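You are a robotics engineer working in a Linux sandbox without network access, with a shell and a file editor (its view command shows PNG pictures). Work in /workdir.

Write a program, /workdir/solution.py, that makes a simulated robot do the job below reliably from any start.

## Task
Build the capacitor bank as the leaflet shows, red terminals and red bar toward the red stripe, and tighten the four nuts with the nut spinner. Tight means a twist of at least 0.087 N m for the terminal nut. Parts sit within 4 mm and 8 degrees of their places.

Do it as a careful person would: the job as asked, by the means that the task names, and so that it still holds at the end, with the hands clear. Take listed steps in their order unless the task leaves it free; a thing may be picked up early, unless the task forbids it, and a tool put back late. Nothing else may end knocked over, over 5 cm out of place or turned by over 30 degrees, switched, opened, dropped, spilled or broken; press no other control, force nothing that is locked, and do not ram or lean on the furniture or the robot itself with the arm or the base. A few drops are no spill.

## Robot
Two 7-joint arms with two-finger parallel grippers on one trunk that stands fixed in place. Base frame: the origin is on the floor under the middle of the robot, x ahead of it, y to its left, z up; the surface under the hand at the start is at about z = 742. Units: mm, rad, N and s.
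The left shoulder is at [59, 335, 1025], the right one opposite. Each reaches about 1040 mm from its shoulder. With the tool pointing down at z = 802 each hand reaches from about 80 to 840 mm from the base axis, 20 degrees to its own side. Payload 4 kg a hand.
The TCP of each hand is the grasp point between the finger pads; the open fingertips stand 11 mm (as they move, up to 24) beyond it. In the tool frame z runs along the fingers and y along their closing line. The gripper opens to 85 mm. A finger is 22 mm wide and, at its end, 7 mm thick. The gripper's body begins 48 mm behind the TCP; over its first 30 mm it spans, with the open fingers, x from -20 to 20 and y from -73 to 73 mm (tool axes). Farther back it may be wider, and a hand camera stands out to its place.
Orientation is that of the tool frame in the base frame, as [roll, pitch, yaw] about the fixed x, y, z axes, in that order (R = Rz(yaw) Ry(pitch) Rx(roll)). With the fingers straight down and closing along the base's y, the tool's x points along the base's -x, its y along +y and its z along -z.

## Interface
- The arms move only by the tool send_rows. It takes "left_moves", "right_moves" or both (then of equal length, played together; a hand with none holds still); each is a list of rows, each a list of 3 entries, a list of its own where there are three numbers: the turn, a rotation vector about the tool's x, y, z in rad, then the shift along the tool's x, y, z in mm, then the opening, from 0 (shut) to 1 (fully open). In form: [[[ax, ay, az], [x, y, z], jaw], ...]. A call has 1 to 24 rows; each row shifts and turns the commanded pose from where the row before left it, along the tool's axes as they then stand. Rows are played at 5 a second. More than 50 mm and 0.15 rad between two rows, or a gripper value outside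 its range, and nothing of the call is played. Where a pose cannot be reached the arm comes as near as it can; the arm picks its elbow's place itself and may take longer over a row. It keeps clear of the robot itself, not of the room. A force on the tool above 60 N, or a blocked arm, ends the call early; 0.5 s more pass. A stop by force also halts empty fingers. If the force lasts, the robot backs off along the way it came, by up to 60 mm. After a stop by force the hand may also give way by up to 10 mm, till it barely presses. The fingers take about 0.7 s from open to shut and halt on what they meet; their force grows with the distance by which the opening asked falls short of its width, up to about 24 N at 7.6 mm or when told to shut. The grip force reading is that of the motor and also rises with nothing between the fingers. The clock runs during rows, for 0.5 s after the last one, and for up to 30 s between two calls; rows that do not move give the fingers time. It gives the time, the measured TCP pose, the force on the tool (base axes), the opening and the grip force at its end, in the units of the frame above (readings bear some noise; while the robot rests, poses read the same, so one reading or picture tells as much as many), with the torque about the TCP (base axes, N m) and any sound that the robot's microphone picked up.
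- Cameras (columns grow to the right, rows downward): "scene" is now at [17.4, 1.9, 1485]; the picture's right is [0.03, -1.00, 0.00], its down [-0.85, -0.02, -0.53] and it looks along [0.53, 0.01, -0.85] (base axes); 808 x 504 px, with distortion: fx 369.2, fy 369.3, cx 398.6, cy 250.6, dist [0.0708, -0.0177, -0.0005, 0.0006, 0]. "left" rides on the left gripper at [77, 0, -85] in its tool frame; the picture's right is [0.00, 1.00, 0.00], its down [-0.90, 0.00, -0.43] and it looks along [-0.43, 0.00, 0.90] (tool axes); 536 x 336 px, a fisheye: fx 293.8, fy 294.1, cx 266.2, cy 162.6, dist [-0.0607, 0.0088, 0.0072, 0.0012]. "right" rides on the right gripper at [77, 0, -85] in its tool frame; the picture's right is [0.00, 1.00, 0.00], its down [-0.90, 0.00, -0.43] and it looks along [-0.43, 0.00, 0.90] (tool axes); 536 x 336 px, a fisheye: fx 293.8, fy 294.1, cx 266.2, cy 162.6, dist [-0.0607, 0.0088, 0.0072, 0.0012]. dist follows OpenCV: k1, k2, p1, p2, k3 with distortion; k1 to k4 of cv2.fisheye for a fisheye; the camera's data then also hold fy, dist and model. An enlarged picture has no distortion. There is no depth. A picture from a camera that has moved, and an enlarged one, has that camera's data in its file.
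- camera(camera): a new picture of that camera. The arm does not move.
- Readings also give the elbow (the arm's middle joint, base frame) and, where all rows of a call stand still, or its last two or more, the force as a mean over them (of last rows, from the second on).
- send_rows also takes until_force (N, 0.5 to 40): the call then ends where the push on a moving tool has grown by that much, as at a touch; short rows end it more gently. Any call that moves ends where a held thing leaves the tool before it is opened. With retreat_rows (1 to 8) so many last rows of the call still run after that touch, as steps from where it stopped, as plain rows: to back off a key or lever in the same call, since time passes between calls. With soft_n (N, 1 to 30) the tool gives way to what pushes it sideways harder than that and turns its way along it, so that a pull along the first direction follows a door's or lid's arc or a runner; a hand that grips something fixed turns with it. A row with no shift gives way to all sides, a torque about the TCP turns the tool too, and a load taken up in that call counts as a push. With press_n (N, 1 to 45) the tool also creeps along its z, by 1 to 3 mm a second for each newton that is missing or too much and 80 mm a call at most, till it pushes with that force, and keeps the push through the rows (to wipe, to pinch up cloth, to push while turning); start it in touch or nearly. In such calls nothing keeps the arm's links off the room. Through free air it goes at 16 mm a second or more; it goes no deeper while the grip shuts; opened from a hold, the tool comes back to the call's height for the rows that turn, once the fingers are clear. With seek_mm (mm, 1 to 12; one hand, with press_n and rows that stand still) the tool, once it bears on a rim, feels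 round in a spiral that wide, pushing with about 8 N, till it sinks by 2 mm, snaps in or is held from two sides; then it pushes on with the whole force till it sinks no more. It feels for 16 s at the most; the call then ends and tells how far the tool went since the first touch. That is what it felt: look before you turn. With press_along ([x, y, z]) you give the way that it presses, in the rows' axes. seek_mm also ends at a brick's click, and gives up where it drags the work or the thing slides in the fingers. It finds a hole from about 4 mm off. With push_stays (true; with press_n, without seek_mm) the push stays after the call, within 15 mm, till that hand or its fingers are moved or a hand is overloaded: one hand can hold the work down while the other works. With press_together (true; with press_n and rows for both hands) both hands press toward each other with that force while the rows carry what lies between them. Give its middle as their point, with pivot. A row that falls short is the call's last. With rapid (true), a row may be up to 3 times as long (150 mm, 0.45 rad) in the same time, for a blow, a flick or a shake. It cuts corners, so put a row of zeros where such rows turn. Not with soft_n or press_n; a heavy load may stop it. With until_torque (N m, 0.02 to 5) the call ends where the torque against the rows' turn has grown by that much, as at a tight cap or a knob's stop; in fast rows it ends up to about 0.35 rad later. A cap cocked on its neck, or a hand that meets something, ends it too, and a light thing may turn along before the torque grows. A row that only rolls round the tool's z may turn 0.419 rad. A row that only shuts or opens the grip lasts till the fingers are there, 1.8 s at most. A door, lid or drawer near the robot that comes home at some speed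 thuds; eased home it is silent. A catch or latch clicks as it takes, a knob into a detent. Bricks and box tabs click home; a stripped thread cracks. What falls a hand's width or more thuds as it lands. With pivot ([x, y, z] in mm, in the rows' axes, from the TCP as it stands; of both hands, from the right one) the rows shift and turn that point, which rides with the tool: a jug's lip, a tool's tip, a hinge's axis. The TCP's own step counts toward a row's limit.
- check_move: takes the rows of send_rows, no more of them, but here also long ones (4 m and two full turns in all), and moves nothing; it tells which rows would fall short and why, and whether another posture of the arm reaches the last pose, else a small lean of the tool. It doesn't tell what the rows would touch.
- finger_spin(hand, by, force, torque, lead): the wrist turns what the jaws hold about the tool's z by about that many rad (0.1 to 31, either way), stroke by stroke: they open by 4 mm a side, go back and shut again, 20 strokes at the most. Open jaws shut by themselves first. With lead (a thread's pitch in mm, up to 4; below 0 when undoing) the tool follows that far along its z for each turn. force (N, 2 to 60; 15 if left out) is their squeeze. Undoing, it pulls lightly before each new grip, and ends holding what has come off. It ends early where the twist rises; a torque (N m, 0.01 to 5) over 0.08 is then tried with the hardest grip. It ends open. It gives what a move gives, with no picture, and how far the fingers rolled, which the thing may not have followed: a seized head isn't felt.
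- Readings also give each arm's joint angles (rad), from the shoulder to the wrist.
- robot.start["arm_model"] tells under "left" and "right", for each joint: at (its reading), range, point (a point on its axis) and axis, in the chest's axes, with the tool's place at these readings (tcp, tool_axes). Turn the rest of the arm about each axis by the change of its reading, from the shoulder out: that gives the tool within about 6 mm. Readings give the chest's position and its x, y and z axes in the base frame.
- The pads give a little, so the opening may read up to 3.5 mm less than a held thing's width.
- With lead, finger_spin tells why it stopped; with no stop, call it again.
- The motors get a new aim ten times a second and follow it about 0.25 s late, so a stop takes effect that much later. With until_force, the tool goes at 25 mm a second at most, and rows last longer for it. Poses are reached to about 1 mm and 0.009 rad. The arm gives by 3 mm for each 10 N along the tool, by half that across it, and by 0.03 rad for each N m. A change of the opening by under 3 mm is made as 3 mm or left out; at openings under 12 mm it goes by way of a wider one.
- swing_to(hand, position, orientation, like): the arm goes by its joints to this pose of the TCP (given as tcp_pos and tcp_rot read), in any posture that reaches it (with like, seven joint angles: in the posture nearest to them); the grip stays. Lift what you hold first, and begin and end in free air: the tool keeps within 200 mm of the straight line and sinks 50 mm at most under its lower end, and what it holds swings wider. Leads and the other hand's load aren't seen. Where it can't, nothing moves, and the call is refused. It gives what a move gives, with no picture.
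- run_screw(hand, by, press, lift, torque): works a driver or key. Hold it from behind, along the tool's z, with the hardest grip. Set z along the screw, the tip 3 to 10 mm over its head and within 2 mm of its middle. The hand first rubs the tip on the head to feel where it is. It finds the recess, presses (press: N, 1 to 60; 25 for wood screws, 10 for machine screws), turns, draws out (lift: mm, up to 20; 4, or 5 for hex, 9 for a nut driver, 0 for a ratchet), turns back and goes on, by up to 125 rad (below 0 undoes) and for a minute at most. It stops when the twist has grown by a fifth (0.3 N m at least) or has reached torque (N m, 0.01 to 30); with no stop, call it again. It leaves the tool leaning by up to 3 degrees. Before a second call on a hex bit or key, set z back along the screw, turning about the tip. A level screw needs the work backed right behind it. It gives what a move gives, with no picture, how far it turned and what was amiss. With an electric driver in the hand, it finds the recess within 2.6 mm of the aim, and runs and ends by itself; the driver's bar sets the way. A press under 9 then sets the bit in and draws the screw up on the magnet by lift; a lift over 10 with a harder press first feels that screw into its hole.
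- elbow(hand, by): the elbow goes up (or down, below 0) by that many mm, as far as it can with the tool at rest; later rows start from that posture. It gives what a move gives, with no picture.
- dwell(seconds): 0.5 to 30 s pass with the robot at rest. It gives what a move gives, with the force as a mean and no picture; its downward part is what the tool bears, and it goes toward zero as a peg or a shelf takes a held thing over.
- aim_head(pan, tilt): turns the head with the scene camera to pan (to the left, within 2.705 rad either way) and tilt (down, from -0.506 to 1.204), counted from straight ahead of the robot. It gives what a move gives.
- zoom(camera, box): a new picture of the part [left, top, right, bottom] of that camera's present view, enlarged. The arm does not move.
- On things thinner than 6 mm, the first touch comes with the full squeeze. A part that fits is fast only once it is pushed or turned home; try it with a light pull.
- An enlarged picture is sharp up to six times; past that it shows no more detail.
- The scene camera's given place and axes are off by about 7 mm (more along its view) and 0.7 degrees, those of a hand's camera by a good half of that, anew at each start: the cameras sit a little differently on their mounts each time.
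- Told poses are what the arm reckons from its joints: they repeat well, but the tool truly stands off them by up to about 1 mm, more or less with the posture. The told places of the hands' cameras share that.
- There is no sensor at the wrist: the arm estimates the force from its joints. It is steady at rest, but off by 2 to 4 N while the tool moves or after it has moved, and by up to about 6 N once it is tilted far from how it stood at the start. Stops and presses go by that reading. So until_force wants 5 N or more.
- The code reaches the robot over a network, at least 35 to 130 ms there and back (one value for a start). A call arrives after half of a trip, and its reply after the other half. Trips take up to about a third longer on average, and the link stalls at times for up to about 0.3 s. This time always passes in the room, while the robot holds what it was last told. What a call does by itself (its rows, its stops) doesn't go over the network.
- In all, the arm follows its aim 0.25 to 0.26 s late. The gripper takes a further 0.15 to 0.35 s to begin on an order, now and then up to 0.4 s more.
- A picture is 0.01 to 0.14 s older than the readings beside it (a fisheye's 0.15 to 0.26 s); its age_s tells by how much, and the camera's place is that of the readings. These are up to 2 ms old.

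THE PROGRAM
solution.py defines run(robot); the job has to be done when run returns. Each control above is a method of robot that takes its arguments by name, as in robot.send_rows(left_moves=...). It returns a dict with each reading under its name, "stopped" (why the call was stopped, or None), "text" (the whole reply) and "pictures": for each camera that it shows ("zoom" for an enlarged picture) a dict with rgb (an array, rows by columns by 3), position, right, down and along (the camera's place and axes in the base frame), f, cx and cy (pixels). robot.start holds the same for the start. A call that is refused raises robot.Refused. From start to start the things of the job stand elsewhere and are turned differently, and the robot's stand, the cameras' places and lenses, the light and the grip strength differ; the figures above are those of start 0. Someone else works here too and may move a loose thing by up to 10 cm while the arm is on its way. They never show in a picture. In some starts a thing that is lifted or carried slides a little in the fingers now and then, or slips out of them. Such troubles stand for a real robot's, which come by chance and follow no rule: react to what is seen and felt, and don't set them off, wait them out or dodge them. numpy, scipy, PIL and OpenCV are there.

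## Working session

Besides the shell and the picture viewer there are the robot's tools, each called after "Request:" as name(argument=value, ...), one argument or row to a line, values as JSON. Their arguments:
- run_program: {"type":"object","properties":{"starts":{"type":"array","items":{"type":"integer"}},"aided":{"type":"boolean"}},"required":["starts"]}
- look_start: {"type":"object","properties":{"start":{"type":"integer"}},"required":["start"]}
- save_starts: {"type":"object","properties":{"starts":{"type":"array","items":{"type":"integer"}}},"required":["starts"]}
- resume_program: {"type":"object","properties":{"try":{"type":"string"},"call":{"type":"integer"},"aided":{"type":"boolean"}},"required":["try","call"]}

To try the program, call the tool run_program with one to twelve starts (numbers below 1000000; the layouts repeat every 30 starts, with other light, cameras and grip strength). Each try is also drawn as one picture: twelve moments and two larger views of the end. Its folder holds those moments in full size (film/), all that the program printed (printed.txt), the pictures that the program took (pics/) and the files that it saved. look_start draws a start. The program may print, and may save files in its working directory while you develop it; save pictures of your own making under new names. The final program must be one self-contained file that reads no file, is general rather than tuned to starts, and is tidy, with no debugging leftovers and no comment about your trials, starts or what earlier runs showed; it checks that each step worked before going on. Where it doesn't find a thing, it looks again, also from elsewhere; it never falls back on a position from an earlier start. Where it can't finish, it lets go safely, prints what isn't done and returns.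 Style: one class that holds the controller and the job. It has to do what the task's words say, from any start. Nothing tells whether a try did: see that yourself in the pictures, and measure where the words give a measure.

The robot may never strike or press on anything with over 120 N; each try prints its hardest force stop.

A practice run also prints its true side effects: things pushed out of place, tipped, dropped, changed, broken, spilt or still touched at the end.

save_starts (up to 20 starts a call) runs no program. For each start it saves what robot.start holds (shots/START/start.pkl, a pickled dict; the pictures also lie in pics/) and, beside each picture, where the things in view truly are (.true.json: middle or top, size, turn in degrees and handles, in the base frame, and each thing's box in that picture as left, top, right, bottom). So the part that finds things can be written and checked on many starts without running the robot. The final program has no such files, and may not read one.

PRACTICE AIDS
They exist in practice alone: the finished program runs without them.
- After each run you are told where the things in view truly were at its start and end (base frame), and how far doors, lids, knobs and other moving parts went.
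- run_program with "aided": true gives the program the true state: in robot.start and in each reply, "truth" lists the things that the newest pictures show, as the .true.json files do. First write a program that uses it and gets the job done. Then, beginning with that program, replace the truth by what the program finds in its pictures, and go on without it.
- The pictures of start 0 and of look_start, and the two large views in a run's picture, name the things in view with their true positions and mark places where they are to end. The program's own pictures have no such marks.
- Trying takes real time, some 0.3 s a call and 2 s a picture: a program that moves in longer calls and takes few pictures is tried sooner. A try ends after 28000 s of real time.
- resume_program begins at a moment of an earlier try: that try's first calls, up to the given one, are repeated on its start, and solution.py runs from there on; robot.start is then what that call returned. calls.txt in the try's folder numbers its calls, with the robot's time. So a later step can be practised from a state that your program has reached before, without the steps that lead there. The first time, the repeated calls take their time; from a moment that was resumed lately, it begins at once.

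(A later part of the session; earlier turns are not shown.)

```bash
cd /workdir && sed -n 800,1180p src/main.py
```

```text
        if camera in HANDS:
            pose[:3, 3] = self.tool(camera)[:3, 3] + pose[:3, :3] @ MOUNT[:3, :3].T @ MOUNT[:3, 3]
        rgb = self.balanced(camera, picture["rgb"].astype(np.float32))
        return {"rgb": rgb, "smooth": cv2.GaussianBlur(rgb, (0, 0), 0.8), "maps": colour_maps(rgb), "f": picture["f"],
                "centre": (picture["cx"], picture["cy"]), "camera": pose @ self.correction.get(camera, np.eye(4)),
                "gripper": [(self.tool(hand), gripper_solids(self.width(hand))[4 * (hand == camera):]) for hand in HANDS]}

    def balanced(self, camera, rgb):
        """The picture without its colour cast, judged by the mat where enough of it shows."""
        red, green, blue = cv2.split(rgb)
        mat = (red < 0.7 * green) & (abs(blue - 1.05 * green) < 0.2 * green) & (green > 30)
        if mat.mean() > 0.15 or camera not in self.gain:
            self.gain[camera] = MAT / np.median(rgb[mat] if mat.any() else rgb.reshape(-1, 3), axis=0)
        return rgb * self.gain[camera]

    def look(self, hand, point, radius):
        """An enlarged picture of the hand's camera that holds everything within radius of point."""
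        self.call("dwell", seconds=0.5)
        lens = self.lens[hand]
        seen = place(inv(self.tool(hand) @ MOUNT @ self.correction.get(hand, np.eye(4))), point)
        angle = np.arctan2(norm(seen[:2]), seen[2])
        bent = angle * (1 + lens["dist"][0] * angle ** 2)
        middle = seen[:2] / max(norm(seen[:2]), 1e-6) * bent * lens["f"] + (lens["cx"], lens["cy"])
        size = np.array(lens["rgb"].shape[1::-1])
        half = np.clip(lens["f"] * np.arctan2(radius, norm(seen)), 55, 0.45 * size.min())
        middle = np.clip(middle, half, size - half)
        return self.zoom(hand, np.r_[middle - half, middle + half])

    # Finding things

    def kind(self, name):
        return "fallen " * (name in self.fallen) + kind_of(name)

    def obstacles(self, *but):
        return [(pose, SOLIDS[self.kind(name)]) for name, pose in self.things.items() if name not in but]

    def vacant(self, pose, *but):
        """Whether none of the noted things stands in that place."""
        return all(clearance(pose[:3, 3] + (0, 0, 3), *obstacle) > 2 for obstacle in self.obstacles(*but))

    def note(self, name, pose):
        """Notes where a thing stands. What is mounted goes with the plate, and a twin cannot be in the same place."""
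        for other in list(self.things):
            if name == "plate" and other in self.mounted:
                self.things[other] = pose @ inv(self.things[name]) @ self.things[other]
            elif {name, other} == set(CAPACITORS) and other not in self.mounted and apart(pose, self.things[other]) < 30:
                del self.things[other]
        self.things[name] = pose
        self.fallen.discard(name)

    def glimpses(self, name):
        """The places where the head's last picture shows something like that thing."""
        return [pose for score, pose in search(self.overview, kind_of(name), (200, -460), (860, 400), TABLE, 4) if score > 0.45]

    def survey(self, *but):
        """Looks over the mat with the head's camera and notes roughly where the loose things lie."""
        for hand in HANDS:
            self.park(hand)
        self.call("aim_head", pan=0.0, tilt=1.0)
        lens = self.lens["scene"]
        self.overview = self.zoom("scene", np.tile([lens["cx"], lens["cy"]], 2) + lens["f"] * np.array([-0.62, -0.45, 0.62, 0.33]))
        names = [name for name in LOOSE if name not in list(but) + self.mounted + [hold.name for hold in self.held.values()]]
        for name in names:
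            self.things.pop(name, None)
        for name in names:
            for pose in [pose for pose in self.glimpses(name) if self.vacant(pose)][:1]:
                self.note(name, pose)

    def blockers(self, name, guess):
        """What may hide the named thing, if it is at guess: the bank's other parts and what the hands hold."""
        shift = guess @ inv(self.things[name]) if name == "plate" and self.mounted else np.eye(4)
        return ([(shift @ self.things[other], SOLIDS[kind_of(other)]) for other in self.mounted if other != name]
                + [(self.tool(hand) @ hold.frame, SOLIDS[self.kind(hold.name)]) for hand, hold in self.held.items()])

    def measure(self, hand, name, guesses, view, slack):
        """Looks for a thing's edges within twice slack of each guess and notes the best fit; tells whether there was one."""
        kind = kind_of(name)
        turn = {"stud": 0, "nut": 0.27}.get(kind, slack / radius_of(kind))
        spread = np.array([slack, slack, 0 if hand in self.correction else 6, 0, 0, turn])
        found, best = None, 0.77 if kind in ("nut", "stud") else 0.65
        for guess in guesses:
            if best < 0.85:
                pose, agreement = locate([view], kind, guess, spread, spread, flat(*guess[:3, 3], yaw_of(guess)), self.blockers(name, guess))
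                if agreement > best:
                    found, best = pose, agreement
        if found is not None:
            self.note(name, found)
        return found is not None

    def inspect(self, hand, name, guess=None):
        """Takes a close picture of a thing, at guess or where it is noted, and measures it."""
        kind, guess = kind_of(name), self.things[name] if guess is None else guess
        return self.measure(hand, name, [guess], self.look(hand, middle_of(kind, guess), radius_of(kind) + 12), 2.5)

    def candidates(self, hand, view, name, kind, position, span):
        """Scores and places, within span of position, that look like a thing of that kind and are not taken; the best first.

        A nut may lie on the holder as well as on the mat.
        """
        small, found = "nut" in kind, []
        ignored = [name] if small or "fallen" in kind else [other for other in self.things if name == "plate" or other not in self.mounted]
        for height in (0, HOLDER_TOP)[:1 + small]:
            for score, pose in search(view, kind, position[:2] - span, position[:2] + span, self.level[hand] + height, 3 + 7 * small, 2 - small):
                rests = not height or not self.vacant(lifted(pose, -5), name)
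                if score > (0.75 if small else 0.6) and rests and self.vacant(pose, *ignored):
                    found.append((score, pose))
        return sorted(found, key=lambda entry: -entry[0])

    def recognise(self, hand, name, view, places):
        """Measures an upright thing at one of these places. By their colours alone, a bar's two ends look alike."""
        turns = (0, np.pi) if name in BARS else (0,)
        return self.measure(hand, name, [pose @ flat(0, 0, 0, turn) for pose in places for turn in turns], view, 4)

    def examine(self, hand, name, position):
        """Looks closely from above at what may be the named thing, upright or fallen over; tells whether it is."""
        kind = kind_of(name)
        self.hover(hand, position, 40)
        view = self.look(hand, position, 2 * radius_of(kind) + 20)
        upright, fallen = (self.candidates(hand, view, name, each, position, radius_of(kind)) for each in (kind, "fallen " + kind))
        if self.recognise(hand, name, view, [pose for _, pose in upright]):
            return True
        if fallen and fallen[0][0] > max([0.72] + [score for score, _ in upright]):
            self.note(name, fallen[0][1])
            self.fallen.add(name)
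            return True
        return False

    def sight(self, hand, name, position):
        """Looks with the hand's camera for a loose thing at or near position; tells whether it was found."""
        kind = kind_of(name)
        self.hover(hand, position)
        view = self.look(hand, np.r_[position[:2], TABLE], 200)
        doubtful = self.candidates(hand, view, name, kind, position, 125)
        if kind != "nut":
            noted = [self.things[name]] if name in self.things else []
            if self.recognise(hand, name, view, noted + [pose for _, pose in doubtful]):
                return hand in self.correction or self.calibrate(hand, name)
            doubtful = []
        if "fallen " + kind in PATCHES:
            doubtful += self.candidates(hand, view, name, "fallen " + kind, position, 125)
        return any(self.examine(hand, name, pose[:3, 3]) for _, pose in doubtful[:4])

    def calibrate(self, hand, name):
        """Finds how the hand's camera sits on its mount by looking at one thing from several poses."""
        pose = self.things[name]
        first = np.copysign(1.6, roll_of(hand, self.tool(hand)))
        views = []
        for roll, height, tilts in ((first, 1000, [0]), (0, CRUISE, [0.35, -0.35]), (-first, 890, [0])):
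            station = above(hand, pose[:3, 3], height, roll)
            self.travel(hand, station)
            for tilt in tilts:
                self.move(hand, station @ frame(turn=(tilt, 0, 0)))
                views.append(self.look(hand, pose[:3, 3], radius_of(name) + 25))
            self.move(hand, station)
        pose, agreement, change = fit(views, name, pose, (10, 10, 10, 0, 0, 0.05), pose, spans=(14, 10, 7, 4, 2, 1, 0.7, 0.7),
                                      camera_spread=(5, 5, 5, 0.01, 0.01, 0.01))
        if agreement < 0.8:
            raise RuntimeError(f"the {name} was not seen alike from all sides")
        self.correction[hand], self.level[hand] = change, pose[2, 3]
        self.note(name, pose)
        return True

    @staticmethod
    def nearer_hand(position, hands=HANDS):
        return min(hands, key=lambda hand: bearing(hand, position)[0] - 250 * (hand == "left"))

    def finds_on_peg(self, name):
        """Looks for a nut on the holder's pegs."""
        self.find("holder")
        holder = self.things["holder"]
        hand = min(HANDS, key=lambda each: self.tool(each)[2, 3])
        pegs = np.roll(PEGS, -sum(kind_of(other) == "nut" for other in self.mounted))
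        return any(self.inspect(hand, name, holder @ flat(x, 0, PEG_TOP)) for x in pegs)

    def find(self, name, hands=HANDS):
        """Locates a loose thing: where it was last seen, else where it belongs or the head sees it, else all over the mat."""
        def seen_near(positions):
            return any(self.sight(self.nearer_hand(position, hands), name, position) for position in positions)

        last = self.things[name][:3, 3] if name in self.things else None
        if last is not None and seen_near([last]):
            return
        if name != "plate":
            self.things.pop(name, None)
        if kind_of(name) == "nut":
            if self.finds_on_peg(name):
                return
            hints = [self.things[other] for other in ("holder", "plate")]
        else:
            self.survey(name)
            hints = self.glimpses(name)
        sweep = grid(np.arange(280, 701, 140), np.arange(300, -261, -140), [TABLE])
        middle = sweep.mean(axis=0) if last is None else last
        if not seen_near([pose[:3, 3] for pose in hints] + sorted(sweep, key=lambda position: norm(position - middle))):
            raise RuntimeError(f"the {name} is nowhere to be seen")

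    # Handling things

    def room(self, name, tool, opening):
        """How much room the gripper has, in that pose, to all but the named thing and what lies under its fingertips."""
        points = place(tool, solid_points(gripper_solids(opening)))
        lowest = points[:, 2].min()
        return min([100] + [clearance(points, pose, [solid for solid in solids if pose[2, 3] + solid[5] > lowest]).min()
                            for pose, solids in self.obstacles(name)])

    def plan(self, name, pose, ways):
        """The merit of the best of these ways of taking a thing from that pose, and that way, if any is possible."""
        options = [(-np.inf, None)]
        for hand, grasp, goal in ways:
            taking = pose @ grasp.frame
            ease = min(ease_of(hand, taking), ease_of(hand, goal), 0.6)
            if ease > 0:
                ease = min(ease, self.room(name, taking, grasp.opening) / 15, self.room(name, taking, grasp.width) / 15,
                           self.room(name, goal, grasp.width + 7) + 2)
            if ease > 0:
                drawbacks = grasp.drawback + 0.2 * self.misses[name, hand, id(grasp)] + 0.2 * (hand == "right")
                options.append((ease - drawbacks - 0.02 * abs(roll_of(hand, taking) - roll_of(hand, goal)), Way(hand, grasp, goal)))
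        return max(options, key=lambda option: option[0])

    def free_places(self, name):
        """The freest poses on the bare mat, within reach of both hands, in which the thing can be left standing."""
        self.survey(name, "holder")
        kind = self.kind(name)
        upright = RIGHTED.get(kind, lying(kind))
        outline = place(upright, solid_points(SOLIDS[kind])) * (1, 1, 0)
        spots = [spot for spot in grid(np.arange(300, 601, 30), np.arange(-180, 151, 30), [TABLE])
                 if max(bearing(hand, spot)[0] for hand in HANDS) < reach(CRUISE) - 20]
        poses = [flat(*spot, yaw) for spot in spots for yaw in np.arange(8) * np.pi / 4]
        points = np.array([place(pose, outline) for pose in poses])
        room = np.min([clearance(points + (0, 0, 2), *obstacle).min(axis=1) for obstacle in self.obstacles(name)], axis=0)
        freedom = np.minimum(room, 60) * sample(self.overview["maps"]["mat"], project(self.overview, points)).mean(axis=1) ** 4
        return [poses[index] @ upright for index in np.argsort(-freedom)[:64] if freedom[index] > 3]

    def pick(self, name, way):
        """Takes a thing that has just been found."""
        hand, grasp, _ = way
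        over = 40 if name in self.fallen else top_of(kind_of(name)) - place(grasp.frame, (0, 0, fingertip(grasp.width)))[2] + 8
        self.use(hand)
        self.opening[hand] = grasp.opening
        self.misses[name, hand, id(grasp)] += 1
        self.travel(hand, self.things[name] @ grasp.frame)
        self.move(hand, backed(self.things[name] @ grasp.frame, over + 20))
        if name not in self.fallen and not self.inspect(hand, name):
            raise RuntimeError(f"the {name} is not where it was")
        goal = self.things[name] @ grasp.frame
        self.settle(hand, backed(goal, over))
        if self.approach(hand, goal) > 2:
            raise RuntimeError(f"the fingers met something on their way to the {name}")
        self.settle(hand, goal)
        if not grasp.width / 3 < self.grip(hand, 0) < grasp.width + 2.5:
            raise RuntimeError(f"the fingers did not get hold of the {name}")
        self.misses[name, hand, id(grasp)] -= 1
        if name == "spinner" and self.spinner_home is None:
            self.spinner_home = self.things[name]
        del self.things[name]
        self.held[hand] = Hold(name, inv(grasp.frame), self.width(hand))
        self.move(hand, lifted(self.tool(hand), over + 10), 15)
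        self.check_hold(hand)

    def check_hold(self, hand):
        """Measures how the held thing sits in the fingers, and returns its frame in the tool's frame."""
        hold, tool = self.held[hand], self.tool(hand)
        if hold.name in self.fallen:
            return hold.frame
        kind, guess = kind_of(hold.name), tool @ hold.frame
        views = [self.look(hand, middle_of(kind, guess), radius_of(kind) + 12)]
        spreads = (1.0, 0.7, 1.0, 0.005, 0.01, 0.02), (1.5, 0.5, 4, 0.005, 0.06, 0.015)
        if self.drives(hand):
            views.append(self.look(hand, place(guess, (120, 0, 0)), 28))
            spreads = (0.3, 0.5, 2, 0.004, 0.02, 0.004), (1, 0.5, 6, 0.012, 0.03, 0.004)
        pose, agreement = locate(views, kind, guess, *spreads, tool @ frame((0, 0, 12)))
        if agreement > 0.55:
            self.held[hand] = hold._replace(frame=inv(tool) @ pose)
        return self.held[hand].frame

    def release(self, hand, wider):
        """Opens the fingers that much wider than what they held, which is then noted on the table below."""
        name, held_frame, width = self.held.pop(hand)
        pose = self.tool(hand) @ held_frame
        self.note(name, flat(*pose[:2, 3], self.level[hand], yaw_of(pose)) @ lying(kind_of(name)))
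        self.grip(hand, width + wider)

    def let_go(self, hand, wider):
        self.release(hand, wider)
        self.move(hand, backed(self.tool(hand), 45), 15)

    def put_down(self, hand, pose):
        """Sets the held thing on the mat in that pose."""
        self.travel(hand, pose @ inv(self.held[hand].frame))
        self.move(hand, lifted(pose @ inv(self.held[hand].frame), 30))
        goal = pose @ inv(self.check_hold(hand))
        self.move(hand, lifted(goal, 8), 15)
        self.approach(hand, lifted(goal, -6), 6, 2)
        self.let_go(hand, 14)

    def lay_aside(self, hand):
        """Sets what the hand holds on a free part of the mat."""
        name, held_frame, width = self.held[hand]

        def ease(pose):
            return min(ease_of(hand, pose @ inv(held_frame)), self.room(name, pose @ inv(held_frame), width + 14) / 15)

        places = [pose for pose in self.free_places(name) if ease(pose) > 0]
        if not places:
            raise RuntimeError(f"there is no room for the {name}")
        self.put_down(hand, max(places, key=ease))

    def relocate(self, name, ways):
        """Sets a thing that has fallen over, or lies awkwardly, down where one of these ways can begin."""
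        options = [(-np.inf, None, None)]
        for pose in self.free_places(name):
            merit, way = self.plan(name, self.things[name], ways_to(self.kind(name), [pose]))
            if way and name not in self.fallen:
                merit += self.plan(name, pose, ways)[0]
            options.append((merit, way, pose))
        _, way, pose = max(options, key=lambda option: option[0])
        if not way:
            raise RuntimeError(f"neither hand can get at the {name}")
        self.pick(name, way)
        self.put_down(way.hand, pose)

    def fetch(self, name, ways):
        """Gets a thing into a hand for the best of these ways, and returns that way."""
        for _ in range(4):
            self.find(name)
            way = name not in self.fallen and self.plan(name, self.things[name], ways)[1]
            if way:
                self.pick(name, way)
                return way
            self.relocate(name, ways)
        raise RuntimeError(f"the {name} will not stand within reach")

    # Building the bank

    def seats(self, name):
        """The poses in which a part sits rightly in the bank."""
        plate = self.things["plate"]
        if name in CAPACITORS:
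            return [plate @ flat(RINGS[CAPACITORS.index(name)], 0, PLATE_TOP)]
        height = plate[2, 3] + PLATE_TOP
        if name == "barrier":
            first, second = (self.things[capacitor][:2, 3] for capacitor in CAPACITORS)
            yaw = np.arctan2(*(second - first)[::-1])
            return [flat(*(first + second) / 2, height + CAN_TOP, yaw + turn) for turn in (0, np.pi)]
        barrier = self.things["barrier"]
        yaw = yaw_of(barrier) + np.pi * (np.cos(yaw_of(barrier) - yaw_of(plate)) < 0) + np.pi * BARS.index(name)
        return [flat(*barrier[:2, 3], height + COLLAR_TOP, yaw) @ flat(0, ROWS[0], 0)]

    def stud(self, nut):
        """The frame on the tip of the stud that a nut belongs on."""
        plate = self.things["plate"]
        return flat(*self.things["barrier"][:2, 3], plate[2, 3], yaw_of(plate)) @ flat(*STUDS[nut], PLATE_TOP + STUD_TOP)

    def sees(self, hand, goal, names):
        """Measures the named things of the bank from over goal, a little aside so that what is held does not hide them."""
        stations = [goal @ frame(shift) for shift in ((-70, 0, 0), (-50, 70, 0), (-50, -70, 0), (0, 80, 0), (0, -80, 0))]
        missing = list(names)
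        for station in sorted(stations, key=lambda pose: bearing(hand, pose[:3, 3])[0] > reach(self.cruise(hand))):
            self.travel(hand, station)
            missing = [name for name in missing if not self.inspect(hand, name)]
            if not missing:
                return True
        return False

    def aim(self, hand, goal, names):
        if not self.sees(hand, goal, names):
            raise RuntimeError(f"the {' or the '.join(names)} is not seen in its place")

    def confirm(self, hand, name, seat):
        """Looks whether a part that was let go of here sits in its seat; if so, it counts as mounted."""
        last_seen, self.things[name] = self.things[name], seat
        if not (self.inspect(hand, name) or self.sees(hand, self.tool(hand), [name])):
            self.things[name] = last_seen
        elif apart(seat, self.things[name]) < 3.5 and (name in STUDS or abs(yaw_of(inv(seat) @ self.things[name])) < np.radians(7.5)):
            self.mounted.append(name)
        return name in self.mounted

    def already_in(self, name, seat):
        """Whether a part that slipped out over the bank has come down in its seat."""
        if name not in self.things or apart(self.things[name], seat) > 20:
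            return False
```

```bash
cd /workdir && sed -n 1180,1520p src/main.py; cat dev/hook.py; cat mk.sh; cat dev/x7.py
```

```text
            return False
        hand = self.nearer_hand(seat[:3, 3])
        self.hover(hand, seat[:3, 3], 60)
        return self.confirm(hand, name, seat)

    def insert(self, hand, seat):
        """Lowers the held part into its seat."""
        name = self.held[hand].name
        entry = SEATING[kind_of(name)][0]
        self.travel(hand, seat @ inv(self.held[hand].frame))
        for _ in range(3):
            self.move(hand, lifted(seat @ inv(self.held[hand].frame), entry + 18), 25)
            goal = seat @ inv(self.check_hold(hand))
            self.settle(hand, lifted(goal, entry + 2.5))
            if self.approach(hand, lifted(goal, -3)) > 5.5:
                self.play(hand, [self.tool(hand)] * 3, press_n=8, seek_mm=3)
            if self.tool(hand)[2, 3] - goal[2, 3] < 2.5:
                return
        self.move(hand, lifted(self.tool(hand), entry + 18), 10)
        raise RuntimeError(f"the {name} would not go into its place")

    def install(self, name):
        """Takes a part from the mat and sets it into the bank."""
        kind = kind_of(name)
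        if self.already_in(name, self.seats(name)[0]):
            return
        hand, grasp, goal = self.fetch(name, ways_to(kind, self.seats(name)))
        self.aim(hand, goal, {"capacitor": ["plate"], "barrier": CAPACITORS}.get(kind, ["barrier"]))
        seat = min(self.seats(name), key=lambda pose: norm(turn_of(inv(goal) @ pose @ grasp.frame)))
        self.insert(hand, seat)
        self.let_go(hand, SEATING[kind][1])
        if not self.confirm(hand, name, seat):
            raise RuntimeError(f"the {name} does not sit in its place")

    def turned(self, hand, start, tip, turn, wobble=0.0):
        """The pose start, at the hand's present height, turned about the upright through tip, which circles by wobble."""
        shift = (wobble * np.cos(3.6 * turn), wobble * np.sin(3.6 * turn), self.tool(hand)[2, 3] - start[2, 3])
        return frame(shift) @ start @ frame(tip, (0, 0, turn)) @ frame(-tip)

    def turning(self, hand, start, tip, first, last, step, wobble=0.0):
        """The turned poses from first to last, at most step rad apart."""
        turns = np.linspace(first, last, 2 + int(abs(last - first) / step))[1:]
        return [self.turned(hand, start, tip, turn, wobble) for turn in turns]

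    def nut_ways(self, nut):
        """The ways of holding a nut midway through half a turn on its stud, the fingers' short side toward the next stud."""
        stud, ways = self.stud(nut), []
        for hand in HANDS:
            outward = wrap(yaw_of(stud) + np.copysign(np.pi / 2, STUDS[nut][1]) - bearing(hand, stud[:3, 3])[1])
            roll, aside = (outward, -NUT_ASIDE) if abs(outward) < np.pi / 2 else (wrap(outward + np.pi), NUT_ASIDE)
            ways += [Way(hand, grasp, rolled(hand, stud[:3, 3], roll, inv(grasp.frame)[:3, 3]))
                     for grasp in GRASPS["nut"] if np.isclose(inv(grasp.frame)[0, 3], aside)]
        return ways

    def start_nut(self, nut):
        """Takes a nut, sets it on its stud and gives it its first two half turns with the fingers."""
        if self.already_in(nut, lifted(self.stud(nut), -1)):
            return
        if self.held:
            self.lay_spinner_back()
        hand, _, goal = self.fetch(nut, self.nut_ways(nut))
        first, last = np.clip(roll_of(hand, goal) + np.array([np.pi, -np.pi]) / 2, -2.9, 2.9)
        self.things["stud"] = self.stud(nut)
        self.aim(hand, rolled(hand, goal[:3, 3], first, np.zeros(3)), ["stud"])
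        stud = self.things.pop("stud")
        start = rolled(hand, stud[:3, 3], first, self.held[hand].frame[:3, 3])
        self.travel(hand, start)
        self.move(hand, lifted(start, 25))
        tip = self.check_hold(hand)[:3, 3]
        start = rolled(hand, stud[:3, 3], first, tip)
        self.settle(hand, lifted(start, 3))
        self.approach(hand, lifted(start, -4), 5)
        self.play(hand, [self.turned(hand, start, tip, 0)] * 3, press_n=5)
        self.play(hand, self.turning(hand, start, tip, 0, first - last, 0.24), press_n=5, until_torque=0.25)
        again = self.turned(hand, start, tip, 0)
        self.release(hand, 5)
        self.move(hand, lifted(self.tool(hand), 9))
        self.follow(hand, self.turning(hand, start, tip, roll_of(hand, start) - roll_of(hand, self.tool(hand)), 0, 0.38))
        if self.approach(hand, again, 6) < 2 and self.grip(hand, 0) > 8:
            self.play(hand, self.turning(hand, start, tip, 0, first - last, 0.24), press_n=5, until_torque=0.25)
        self.grip(hand, 15)
        self.move(hand, lifted(self.tool(hand), 30), 15)
        if not self.confirm(hand, nut, lifted(stud, -1)):
            raise RuntimeError(f"the {nut} is not on its stud")

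    def straighten(self, name):
        """Turns a capacitor back in its ring, since turning its nuts drags it clockwise.

        Before the tightening it is set a little the other way; after it only the play of the whole bank is left.
        """
        target, near_enough, most = np.radians((0, 4, 3) if self.tight else (3, 2, 12))
        nuts = [nut for row in ROWS for nut in STUDS if STUDS[nut] == (RINGS[CAPACITORS.index(name)], row)]
        grasps = [downward(0, 0, 62 + fingertip(50), yaw) for yaw in (0, np.pi)]
        hand, grasp = max(((hand, grasp) for hand in HANDS for grasp in grasps),
                          key=lambda option: ease_of(option[0], self.seats(name)[0] @ option[1]) + 0.1 * (option[0] == "left"))
        self.use(hand)
        self.opening[hand] = 64
        for tries_left in (2, 1, 0):
            self.aim(hand, self.seats(name)[0] @ grasp, ["plate"] + nuts)
            plate, first, second = self.things["plate"], *(self.things[nut][:2, 3] for nut in nuts)
            twist = wrap(np.arctan2(*(second - first)[::-1]) - np.pi / 2 - yaw_of(plate))
            if abs(twist - target) < near_enough or (not tries_left and abs(twist) < np.radians(7.5)):
                return
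            if tries_left:
                middle = flat(*(first + second) / 2, plate[2, 3] + PLATE_TOP, yaw_of(plate))
                before, after = (middle @ flat(0, 0, 0, half * np.clip(twist - target, -most, most)) @ grasp for half in (0.5, -0.5))
                self.travel(hand, before)
                self.settle(hand, lifted(before, 45))
                if self.approach(hand, before) < 2:
                    self.settle(hand, before)
                    self.grip(hand, 0)
                    self.play(hand, between(self.tool(hand), after, 5, 0.03))
                    self.grip(hand, 64)
                self.move(hand, lifted(self.tool(hand), 55), 15)
        raise RuntimeError(f"the {name} stands turned in its ring")

    # The nut spinner: one hand, the server, picks it up by its collar; the other, the driver, takes its handle from behind.

    def drives(self, hand):
        return hand in self.held and self.held[hand].name == "spinner" and self.held[hand].frame[2, 0] > 0.7

    def serving_pose(self, server, back=0.0):
        """The server's level pose while the spinner, socket down and beside the bank, changes hands; or that many mm behind it."""
        y = -80 if self.things["plate"][1, 3] > -25 else 30
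        return backed(downward(410, y, TABLE + 288, SIDE[server] * np.radians(100)) @ frame(turn=(0, -np.pi / 2, 0)), back)

    def waiting_pose(self, server):
        """The server's downward pose before and after that, clear of the driver."""
        return self.serving_pose(server, 250) @ frame(turn=(0, np.pi / 2, 0))

    def hand_over(self, taker, grasp, goal):
        """Shuts the taker's fingers on the spinner at goal; only if they have it, the other hand lets go and draws back."""
        giver = other_hand(taker)
        if self.approach(taker, goal) > 5:
            raise RuntimeError("the fingers met something on their way to the spinner")
        self.settle(taker, goal)
        if abs(self.grip(taker, 0) - grasp.width) > 4:
            raise RuntimeError("the spinner did not change hands")
        self.held[taker] = Hold(self.held.pop(giver).name, inv(grasp.frame), self.width(taker))
        self.grip(giver, grasp.opening)
        self.move(giver, backed(self.tool(giver), 70), 20)

    def take_spinner(self):
        """Gets the spinner into the driver's hand, and returns that hand."""
        for hand in filter(self.drives, HANDS):
            return hand
        distance = {hand: bearing(hand, self.things["plate"][:3, 3])[0] for hand in HANDS}
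        driver = "left" if distance["left"] < max(590, distance["right"]) else "right"
        server = other_hand(driver)
        self.fetch("spinner", [Way(server, GRASPS["spinner"][0], self.waiting_pose(server))])
        self.travel(server, self.waiting_pose(server))
        self.move(server, self.serving_pose(server))
        spinner = self.tool(server) @ self.check_hold(server)
        grasp = min(DRIVING_GRASPS, key=lambda option: abs(roll_of(driver, spinner @ option.frame)))
        self.opening[driver] = grasp.opening
        self.travel(driver, backed(spinner @ grasp.frame, 75))
        self.move(driver, backed(spinner @ grasp.frame, 75))
        self.hand_over(driver, grasp, spinner @ grasp.frame)
        self.move(server, self.waiting_pose(server))
        self.park(server)
        return driver

    def give_spinner_back(self, driver):
        """Hands the spinner back to the server, which lays it where it lay or, if it cannot reach there, aside."""
        server, grasp = other_hand(driver), GRASPS["spinner"][0]
        spinner = self.serving_pose(server) @ inv(grasp.frame)
        self.use(driver)
        self.travel(driver, spinner @ inv(self.held[driver].frame))
        self.move(driver, spinner @ inv(self.check_hold(driver)))
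        self.opening[server] = grasp.opening
        self.travel(server, self.waiting_pose(server))
        self.move(server, self.serving_pose(server, 70))
        self.hand_over(server, grasp, self.serving_pose(server))
        self.park(driver)
        self.move(server, self.waiting_pose(server))
        if ease_of(server, self.spinner_home @ grasp.frame) > 0:
            self.put_down(server, self.spinner_home)
        else:
            self.lay_aside(server)

    def lay_spinner_back(self):
        """Sees to it that the spinner lies where it lay."""
        for hand in filter(self.drives, HANDS):
            self.give_spinner_back(hand)
        for _ in range(3):
            self.find("spinner")
            miss = inv(self.spinner_home) @ self.things["spinner"]
            if norm(miss[:3, 3]) < 25 and abs(yaw_of(miss)) < 0.25:
                return
            self.put_down(self.fetch("spinner", ways_to("spinner", [self.spinner_home])).hand, self.spinner_home)
        raise RuntimeError("the spinner is not back in its place")

    # Tightening

    def twist(self, hand):
        return self.readings[hand + "_wrist_torque"][2]

    def turn_from(self, hand, start):
        """How far the hand has turned clockwise since start."""
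        return (yaw_of(start) - yaw_of(self.tool(hand)) + 0.4) % (2 * np.pi) - 0.4

    def proves_tight(self, hand, start, tip, idle):
        """Turns on in small steps, pressing the bank onto the mat, until the mean of the noisy twist is clearly high or low."""
        turn, twists = self.turn_from(hand, start), []
        while len(twists) < 30 and turn < STROKE + 0.2 and (len(twists) < 5 or np.mean(twists[-5:]) > 0.05):
            turn += 0.005 if twists and np.mean(twists[-3:]) > TIGHT + 0.02 else 0.04
            self.play(hand, [self.turned(hand, start, tip, turn)] * 2, press_n=15)
            twists.append(self.twist(hand) - np.mean(idle))
            if len(twists) >= 8 and np.mean(twists[-8:]) > TIGHT:
                return True
        return False

    def stroke(self, hand, nut, start, tip, wobble, idle):
        """Sets the socket on the nut, turns until the stroke ends or the nut is tight, and lifts it off again.

        The socket circles by wobble as it turns, to find the nut's flats. idle gathers what the twist reads without
        a load. Keeps track of the nut's height, and tells whether the socket went down over it.
        """
        bar_top = self.things["plate"][2, 3] + PLATE_TOP + COLLAR_TOP + BAR_THICKNESS
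        self.approach(hand, lifted(start, -13), 5, 2)
        idle.append(self.twist(hand))
        touch = place(self.tool(hand), tip)[2] - bar_top
        gap = touch - NUT_HEIGHT if touch > 3.2 else self.things[nut][2, 3] - bar_top
        for _ in range(4):
            turn = self.turn_from(hand, start)
            if nut not in self.tight and turn < STROKE - 0.3:
                stopped = self.play(hand, self.turning(hand, start, tip, turn, STROKE, 0.25, wobble), press_n=4, until_torque=0.22)
                if stopped and self.proves_tight(hand, start, tip, idle) and gap < 4:
                    self.tight.append(nut)
        turn, engaged = self.turn_from(hand, start), place(self.tool(hand), tip)[2] - bar_top < 3.2
        self.things[nut][2, 3] = bar_top + np.clip(gap - engaged * turn / (2 * np.pi), 0, 7)
        unwound = self.turned(hand, start, tip, turn - 0.3)
        clear = max(start[2, 3] + 3 - unwound[2, 3], 8)
        self.play(hand, [lifted(unwound, rise) for rise in (0.5, 1, 3, 6, (6 + clear) / 2, clear)])
        idle.append(self.twist(hand))
        if nut not in self.tight:
            self.follow(hand, self.turning(hand, start, tip, turn - 0.3, 0, 0.38))
            idle.append(self.twist(hand))
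        return engaged

    def tighten(self, nut):
        """Runs a started nut down with the spinner until it is tight, looking at nut and socket again every few strokes."""
        if nut not in self.mounted:
            self.start_nut(nut)
        hand, idle, missed = self.take_spinner(), [], 0
        self.use(hand)
        for _ in range(8):
            if not self.sees(hand, rolled(hand, self.things[nut][:3, 3], WOUND_ROLL, place(self.held[hand].frame, SPINNER_TIP)), [nut]):
                self.mounted.remove(nut)
                raise RuntimeError(f"the {nut} is not seen on its stud")
            tip = place(self.check_hold(hand), SPINNER_TIP)
            start = rolled(hand, np.r_[self.things[nut][:2, 3], self.stud(nut)[2, 3] + 4], WOUND_ROLL, tip)
            self.travel(hand, start)
            self.move(hand, lifted(start, 15))
            for _ in range(4):
                self.move(hand, lifted(start, 4))
                idle.append(self.twist(hand))
            for _ in range(4):
                missed = 0 if self.stroke(hand, nut, start, tip, (1.0, 1.6, 0.5)[missed % 3], idle) else missed + 1
                if nut in self.tight:
                    return
                if missed > 1:
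                    break
        self.give_spinner_back(hand)
        raise RuntimeError(f"the {nut} would not get tight")

    # The job

    def prepare(self):
        """Looks over the table, fits both hands' cameras to the empty plate, and the head's camera to theirs."""
        for hand in reversed(HANDS):
            self.find("plate", [hand])
        self.survey()
        position, camera = self.things["plate"][:3, 3], self.overview["camera"]
        score, glimpse = search(self.overview, "plate", position[:2] - 25, position[:2] + 25, position[2])[0]
        if score > 0.45:
            self.correction["scene"] = inv(camera) @ frame(position - glimpse[:3, 3]) @ camera
            self.survey()

    def clear_hands(self):
        """Takes both hands aside, empty ones first, and has them lay down whatever they hold but the spinner's handle."""
        for hand in HANDS:
            if hand not in self.held and self.tool(hand)[2, 3] < PARKED - 10:
                if not self.opening[hand]:
                    self.grip(hand, self.width(hand) + 10)
                self.play(hand, between(self.tool(hand), backed(self.tool(hand), 70), 20, 0.13))
        for hand in sorted(HANDS, key=lambda each: (each in self.held, -self.tool(each)[2, 2])):
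            if self.tool(hand)[2, 2] > -0.9 and self.tool(hand)[2, 3] > CRUISE + 40:
                self.move(hand, self.waiting_pose(hand))
            self.park(hand)
        for hand in HANDS:
            if hand in self.held and not self.drives(hand):
                self.lay_aside(hand)

    def finish(self):
        """Leaves both hands empty and clear of everything."""
        self.clear_hands()
        if self.held:
            self.lay_spinner_back()
        for hand in HANDS:
            self.park(hand)

    def attempt(self, trials, step, *arguments):
        """Tries a step, beginning afresh after each trouble; tells whether it worked."""
        for trial in range(trials):
            try:
                if trial:
                    self.clear_hands()
                if trial and step not in (self.prepare, self.finish):
                    self.find("plate")
                step(*arguments)
                return True
            except (RuntimeError, self.robot.Refused) as trouble:
                print("Trouble:", trouble)
        return False

    def work(self):
        steps = [("finding the plate", 4, self.prepare)]
        steps += [(f"mounting the {name}", 8, self.install, name) for name in CAPACITORS + ("barrier",) + BARS]
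        steps += [(f"starting {nut}", 8, self.start_nut, nut) for nut in STUDS]
        straightening = [(f"straightening the {name}", 2, self.straighten, name) for name in CAPACITORS]
        steps += straightening + [(f"tightening {nut}", 8, self.tighten, nut) for nut in STUDS]
        steps += [("laying the spinner back", 8, self.lay_spinner_back)] + straightening
        while steps and self.attempt(*steps[0][1:]):
            steps.pop(0)
        undone = [step[0] for step in steps] + ([] if self.attempt(4, self.finish) else ["clearing the hands"])
        print("Not done: " + "; ".join(undone) if undone else "The bank is built and its four nuts are tight.")


def run(robot):
    Builder(robot).work()


import pickle,time,traceback,os,glob,sys,builtins
np.set_printoptions(precision=2,suppress=True,linewidth=220)
T0=real();LIMIT=7800
import warnings;warnings.simplefilter('ignore')
LOG=open('log.txt','a');SPY=None
def log(*a): builtins.print(*a,file=LOG,flush=True)
def print(*a,**k): log('>>>',*a);builtins.print(f'[{SPY.n}]',*[str(x)[:150] for x in a])
def said(r): return [l.replace('; the commanded pose is now the measured one','')[:200] for l in r['text'].split('\n') if l and not l.startswith(('left','right','t:','chest','head','truth'))]
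class Spy:
    def __init__(s,r,n=0):
        global SPY
        s._r=r;s.start=s.last=r.start;s.Refused=r.Refused;s.n=n;s.t=r.start['t'];SPY=s;s.truth=[]
    def __getattr__(s,k):
        f=getattr(s._r,k)
        def g(**a):
            if real()-T0>LIMIT: raise SystemError('real-time limit of the trial')
            r=f(**a);s.last=r;s.n+=1;s.t=r.get('t',s.t)
            t=r.get('truth')
            if t: s.truth=t.get('things',[]) if isinstance(t,dict) else t
            if (r.get('stopped') and 'until_force' not in a and 'until_torque' not in a) or 'seek_mm' in a or 'heard' in r['text'] or 'left the tool' in r['text']:
                log(f'   [{s.n}] {k}',{x:y for x,y in a.items() if x in('seek_mm','press_n','until_force','until_torque')},'=>',said(r),stack())
            return r
        return g
def stack(): return '/'.join(f.name for f in traceback.extract_stack() if hasattr(Builder,f.name) and f.name not in('work','attempt','call','play','follow'))
def P6(T): return '(%.1f %.1f %.1f | %.1f %.1f %.1f)'%(*T[:3,3],*np.degrees(Rotation.from_matrix(T[:3,:3]).as_euler('xyz')))
def show(v): return np.clip(v['rgb'][...,::-1]*100,0,255).astype(np.uint8)
def overlay(v,kind,pose,blockers=(),sc=2):
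    P,px,n,c=find_edges(v,kind,pose,0.7,list(blockers))
    im=cv2.resize(show(v),None,fx=sc,fy=sc,interpolation=cv2.INTER_CUBIC)
    u=project(v,place(pose,P));m=abs(((u-px)*n).sum(1))
    for a,cc,mm in zip(u,c,m): cv2.circle(im,tuple(int(x) for x in np.round((a+.5)*sc-.5)),2,(0,255,0) if cc>.3 and mm<.45 else (255,0,255),-1)
    return cv2.resize(im,None,fx=1/sc,fy=1/sc,interpolation=cv2.INTER_AREA)
def slim(v): return {k:(x.astype(np.float16) if k=='rgb' else x) for k,x in v.items() if k not in('maps','smooth')}
def fat(v):
    v=dict(v);v['rgb']=v['rgb'].astype(np.float32);v['maps']=colour_maps(v['rgb']);v['smooth']=cv2.GaussianBlur(v['rgb'],(0,0),.8);return v
TN={'capacitor clamp plate':'plate','brown stud capacitor':'capacitor','cream insulating barrier':'barrier','red bus bar':'red bar','blue bus bar':'blue bar','wooden peg holder':'holder','nut spinner':'spinner','terminal nut':'nut'}
def tstr(t): return '%s(%d,%d,%d|%d,%d)'%(TN[t['name']],*t['centre'],t.get('yaw',0),t.get('tilt',0))
def near(kind,P):
    c=[t for t in SPY.truth if TN.get(t['name'])==kind and 'centre' in t]
    return 'T:'+tstr(min(c,key=lambda t:norm(np.array(t['centre'])-P))) if c else ''
def tr(*kinds): return ' '.join(tstr(t) for t in SPY.truth if t['name'] in TN and 'centre' in t and (not kinds or TN[t['name']] in kinds))
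_locate=locate;BEST={}
def locate(views,kind,guess,spread,wide,axes,blockers=()):
    r=_locate(views,kind,guess,spread,wide,axes,blockers);n=SPY.n;tag=f'f{n:04d}_{kind.replace(" ","")}'
    log(f'   [{n}] fit {kind} q={r[1]:.2f} {P6(r[0])} d={P6(inv(guess)@r[0])}',near(kind,r[0][:3,3]))
    if r[1]>BEST.get(tag,-1):
        BEST[tag]=r[1];cv2.imwrite(tag+'.jpg',overlay(views[-1],kind,r[0],blockers))
        if r[1]<.8: pickle.dump(([slim(v) for v in views],kind,guess,spread,wide,axes,blockers,r),open(tag+'.pkl','wb'))
        elif os.path.exists(tag+'.pkl'): os.remove(tag+'.pkl')
    return r
_candidates=Builder.candidates
def candidates(self,hand,view,name,kind,position,span):
    r=_candidates(self,hand,view,name,kind,position,span);n=SPY.n
    log(f'   [{n}] candidates {kind} at {position[:2].round()}:',*['%.2f(%d,%d,%d|%d)'%(s,*P[:3,3],np.degrees(yaw_of(P))) for s,P in r],tr(kind_of(name)))
    if 'fallen' in kind or 'nut' in kind or not r:
        pickle.dump((slim(view),hand,name,position,span,self.level[hand],dict(self.things),list(self.mounted),SPY.truth),open(f'c{n:04d}.pkl','wb'));cv2.imwrite(f'c{n:04d}.jpg',show(view))
    return r
Builder.candidates=candidates
def d(x):
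    if isinstance(x,Way): return f'<{x.hand} {P6(x.grasp.frame)} -> {P6(x.goal)}>'
    if isinstance(x,list) and x and isinstance(x[0],Way): return f'{len(x)} ways'
    if isinstance(x,Grasp): return 'grasp'
    if callable(x): return x.__name__
    return P6(x) if isinstance(x,np.ndarray) and x.shape==(4,4) else '%.2f'%x if isinstance(x,float) else '['+', '.join(map(d,x))+']' if isinstance(x,(tuple,list)) else str(x)
def trace(name):
    f=getattr(Builder,name)
    def g(self,*a,**k):
        r=f(self,*a,**k);who=sys._getframe(1).f_code.co_name
        if (name,who) in(('approach','stroke'),('plan','relocate')): return r
        h=a[0] if a and isinstance(a[0],str) and a[0] in HANDS else None;more=[]
        if name in('approach','grip'): more=['F',self.readings[h+'_force'],'w',self.readings[h+'_width']]
        if name=='check_hold' and self.held[h].name=='spinner': more=[place(r,SPINNER_TIP)]
        if name=='calibrate': more=[P6(self.correction[h]),self.level[h]]
        if name=='survey': more=[' '.join('%s(%d,%d|%d)'%(n,*P[:2,3],np.degrees(yaw_of(P))) for n,P in self.things.items() if n not in self.mounted),'\n        truth',tr()]
        if name=='plan': a=a[:1]
        log(f'[{SPY.n} t{SPY.t:.0f} r{real()-T0:.0f}] {name}',*[d(x) for x in a if not isinstance(x,dict)],'->',d(r),*more)
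        return r
    setattr(Builder,name,g)
for _n in('survey','sight','examine','calibrate','plan','pick','approach','grip','check_hold','insert','confirm','put_down','relocate','take_spinner','give_spinner_back','hand_over','sees','clear_hands'):
    if hasattr(Builder,_n): trace(_n)
def mark(b,tag=''):
    b.call('dwell',seconds=.5)
    s={k:v for k,v in b.__dict__.items() if k not in('robot','readings')};s['held']={h:tuple(x) for h,x in b.held.items()}
    if s.get('overview'): s['overview']=slim(s['overview'])
    pickle.dump(s,open(f'state{SPY.n}.pkl','wb'));log(f'=== MARK {tag} call {SPY.n} t {SPY.t} r {real()-T0:.0f}')
def begin(robot,resume=None):
    if robot.start['t']<1: return Builder(Spy(robot))
    run_,n=resume
    b=Builder.__new__(Builder);b.__dict__.update(pickle.load(open(glob.glob(f'/workdir/runs/{run_}*/state{n}.pkl')[0],'rb')))
    b.held={h:Hold(*x) for h,x in b.held.items()}
    if b.overview: b.overview=fat(b.overview)
    b.robot=Spy(robot,n);b.readings=robot.start;return b
def snap(b,cam,tag,point=None,radius=60):
    v=b.look(cam,point,radius) if cam in HANDS else b.zoom('scene',point)
    cv2.imwrite(f's{SPY.n:04d}_{tag}.png',show(v));pickle.dump(slim(v),open(f's{SPY.n:04d}_{tag}.pkl','wb'));return v
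def scenebox(b,P,w=70):
    u=project(b.overview,P);L=b.lens['scene'];c=(u-b.overview['centre'])/b.overview['f'];c=c*(1+.07*(c@c))*L['f']+[L['cx'],L['cy']]
    return [c[0]-w,c[1]-w*.62,c[0]+w,c[1]+w*.62]
def st(b,h,tag,ref=np.eye(4)):
    r=b.readings;log(f'[{SPY.n} t{SPY.t:.0f}] {tag}',P6(inv(ref)@b.tool(h)),'F',r[h+'_force'],'T',r[h+'_wrist_torque'],'w',r[h+'_width'],'q',r[h+'_joint angles'])
def ticket():
    for i in range(99):
        try: os.close(os.open(f'/workdir/dev/tickets/{i}',os.O_CREAT|os.O_EXCL));return i
        except FileExistsError: pass
_stroke=Builder.stroke
def stroke(self,hand,nut,start,tip,wobble,idle):
    notes=[];play=self.play;r=None
    def spy(h,poses,**o):
        s=play(h,poses,**o);z=(place(self.tool(h),tip)-place(start,tip))
        if o.get('press_n')==15: notes.append('%.2f'%(self.twist(h)-np.mean(idle)))
        elif o: notes.append('%s(%.1f %.1f %.1f)%s'%('L' if 'until_force' in o else 'T',*z,'@%.2f!'%self.turn_from(h,start) if s and 'press_n' in o else ''))
        return s
    self.play=spy
    try: r=_stroke(self,hand,nut,start,tip,wobble,idle)
    finally:
        del self.play
        log(f'[{SPY.n} t{SPY.t:.0f} r{real()-T0:.0f}] stroke {nut} w{wobble}',*notes,'idle %.2f'%np.mean(idle),'z %.1f'%self.things[nut][2,3],r,'TIGHT'*(nut in self.tight))
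    return r
Builder.stroke=stroke
#!/bin/bash
cd /workdir; cat src/main.py dev/hook.py dev/$1.py > solution.py; rm -rf dev/tickets; mkdir dev/tickets; python3 -m py_compile solution.py && date
_attempt=Builder.attempt
def attempt(self,trials,step,*a):
    r=_attempt(self,trials,step,*a);mark(self,f'{step.__name__} {a} {r}');return r
Builder.attempt=attempt
def run(robot):
    try: begin(robot).work()
    except Exception as e: log(traceback.format_exc());print('EXC',repr(e))
```

```bash
cd /workdir && ls runs | tr '\n' ' '; ls dev src; grep -l run_screw -r runs/*/calls.txt | head -30; grep -n run_screw -r dev/*.py src/*.py | cut -c1-220 | head -20; cat pr.sh; cat dev/s4.py
```

```text
001_start0 003_start1 004_start1 005_start1 006_start1 007_start30 008_start33 008_start35 008_start41 008_start42 009_start43 010_start43 011_start43 012_start43 013_start43 014_start43 015_start43 016_start43 017_start43 018_start2 018_start4 018_start60 018_start61 018_start63 018_start65 018_start71 018_start72 019_start30 019_start31 019_start33 019_start37 019_start38 019_start39 019_start40 019_start43 020_start123 020_start35 020_start43 020_start61 020_start92 020_start94 021_start150 021_start151 021_start152 021_start153 021_start154 021_start155 021_start156 021_start157 021_start158 021_start159 021_start160 021_start161 dev:
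ba.py
base.py
body_new.py
col.py
d2.py
d3.py
d4.py
d5.py
d6.py
d7.py
d8.py
d9.py
dims.py
e1.py
e2.py
e3.py
h1.py
head_new.py
hook.py
hook_old.py
ik.py
lay.py
m1.py
m2.py
m3.py
m4.py
m5.py
main_v1.py
main_v2.py
main_v3.py
mock.py
s1.py
s2.py
s3.py
s4.py
t.py
tickets
v1.py
v2.py
v3.py
v4.py
v5.py
v6.py
v7.py
v8.py
vis.py
w1.py
w2.py
x1.py
x2.py
x3.py
x4.py
x5.py
x6.py
x7.py
x8.py
x9.py

src:
__pycache__
main.py
runs/012_start43/calls.txt
dev/hook_old.py:15:            if not QUIET and ((r.get('stopped') and 'until_force' not in a and 'until_torque' not in a) or k in('finger_spin','run_screw') or any(x in a for x in('seek_mm',))):
dev/x3.py:12:                r=b.call('run_screw',hand=h,by=70,press=10,lift=9,torque=.15 if n=='1' else .12);st(b,h,'screwed',goal);print(r['text'] if i==0 and n=='1' else '',[k for k in r]);snap(b,h,'screwed',b.things[
#!/bin/bash
# pr.sh run from to [width]: the log between two call numbers
awk -v a=${2:-0} -v b=${3:-99999} '{if(match($0,/\[[0-9]+/)&&RSTART<5) n=substr($0,RSTART+1,RLENGTH-1)+0; if(n>=a&&n<=b) print}' /workdir/runs/$1*/log.txt | sed -E "s/ \| -?0.0 -?0.0 / | /g" | cut -c1-${4:-200}
import sys,re,glob
for st in sys.argv[2:]:
    f=glob.glob(f'/workdir/runs/{sys.argv[1]}_start{st}/log.txt')[0];print('==',st);on=False;cur='';
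    for l in open(f):
        m=re.match(r'\[(\d+) .*stroke nut (\d) w(\S+) (.*) idle (\S+) z (\S+) (\w+) ?(\w*)',l)
        if m:
            on=True;body=m[4];z=re.findall(r'[LT]\((\S+) (\S+) (\S+)\)',body)
            if '!' in body and (m[8] or len(re.findall('!',body))>1 or max(abs(float(x)) for t in z for x in t[:2])>2.4): print(f'\n [{m[1]}] n{m[2]}',re.sub(r'0\.(\d\d)',r'\1',body),'i',m[5],'z',m[6],m[7][0],m[8],end='\n   ')
            else: print(f'{float(z[0][2]):.0f}/{float(z[-1][2]):.0f}',end=' ')
        m=re.match(r'\s+\[(\d+)\] fit (nut|plate) q=(\S+) \((\S+) (\S+) (\S+) .*T:\w+\((.*)\)',l)
        if m and on and m[1]!=cur:
            t=re.split('[,|]',m[7])
            if m[2]=='nut' and (float(m[3])<.77 or abs(float(t[2])-2.4-float(m[6]))>1.8): print(f'<{m[1]} q{m[3]} z{m[6]} T{t[2]},tilt{t[4]}>',end=' ');cur=m[1]
            if m[2]=='plate': print(f'<plate {m[7]}>',end=' ');cur=m[1]
        if '>>>' in l and on:
            print('\n',l[4:70].strip())
            if 'not seen' in l: break
```

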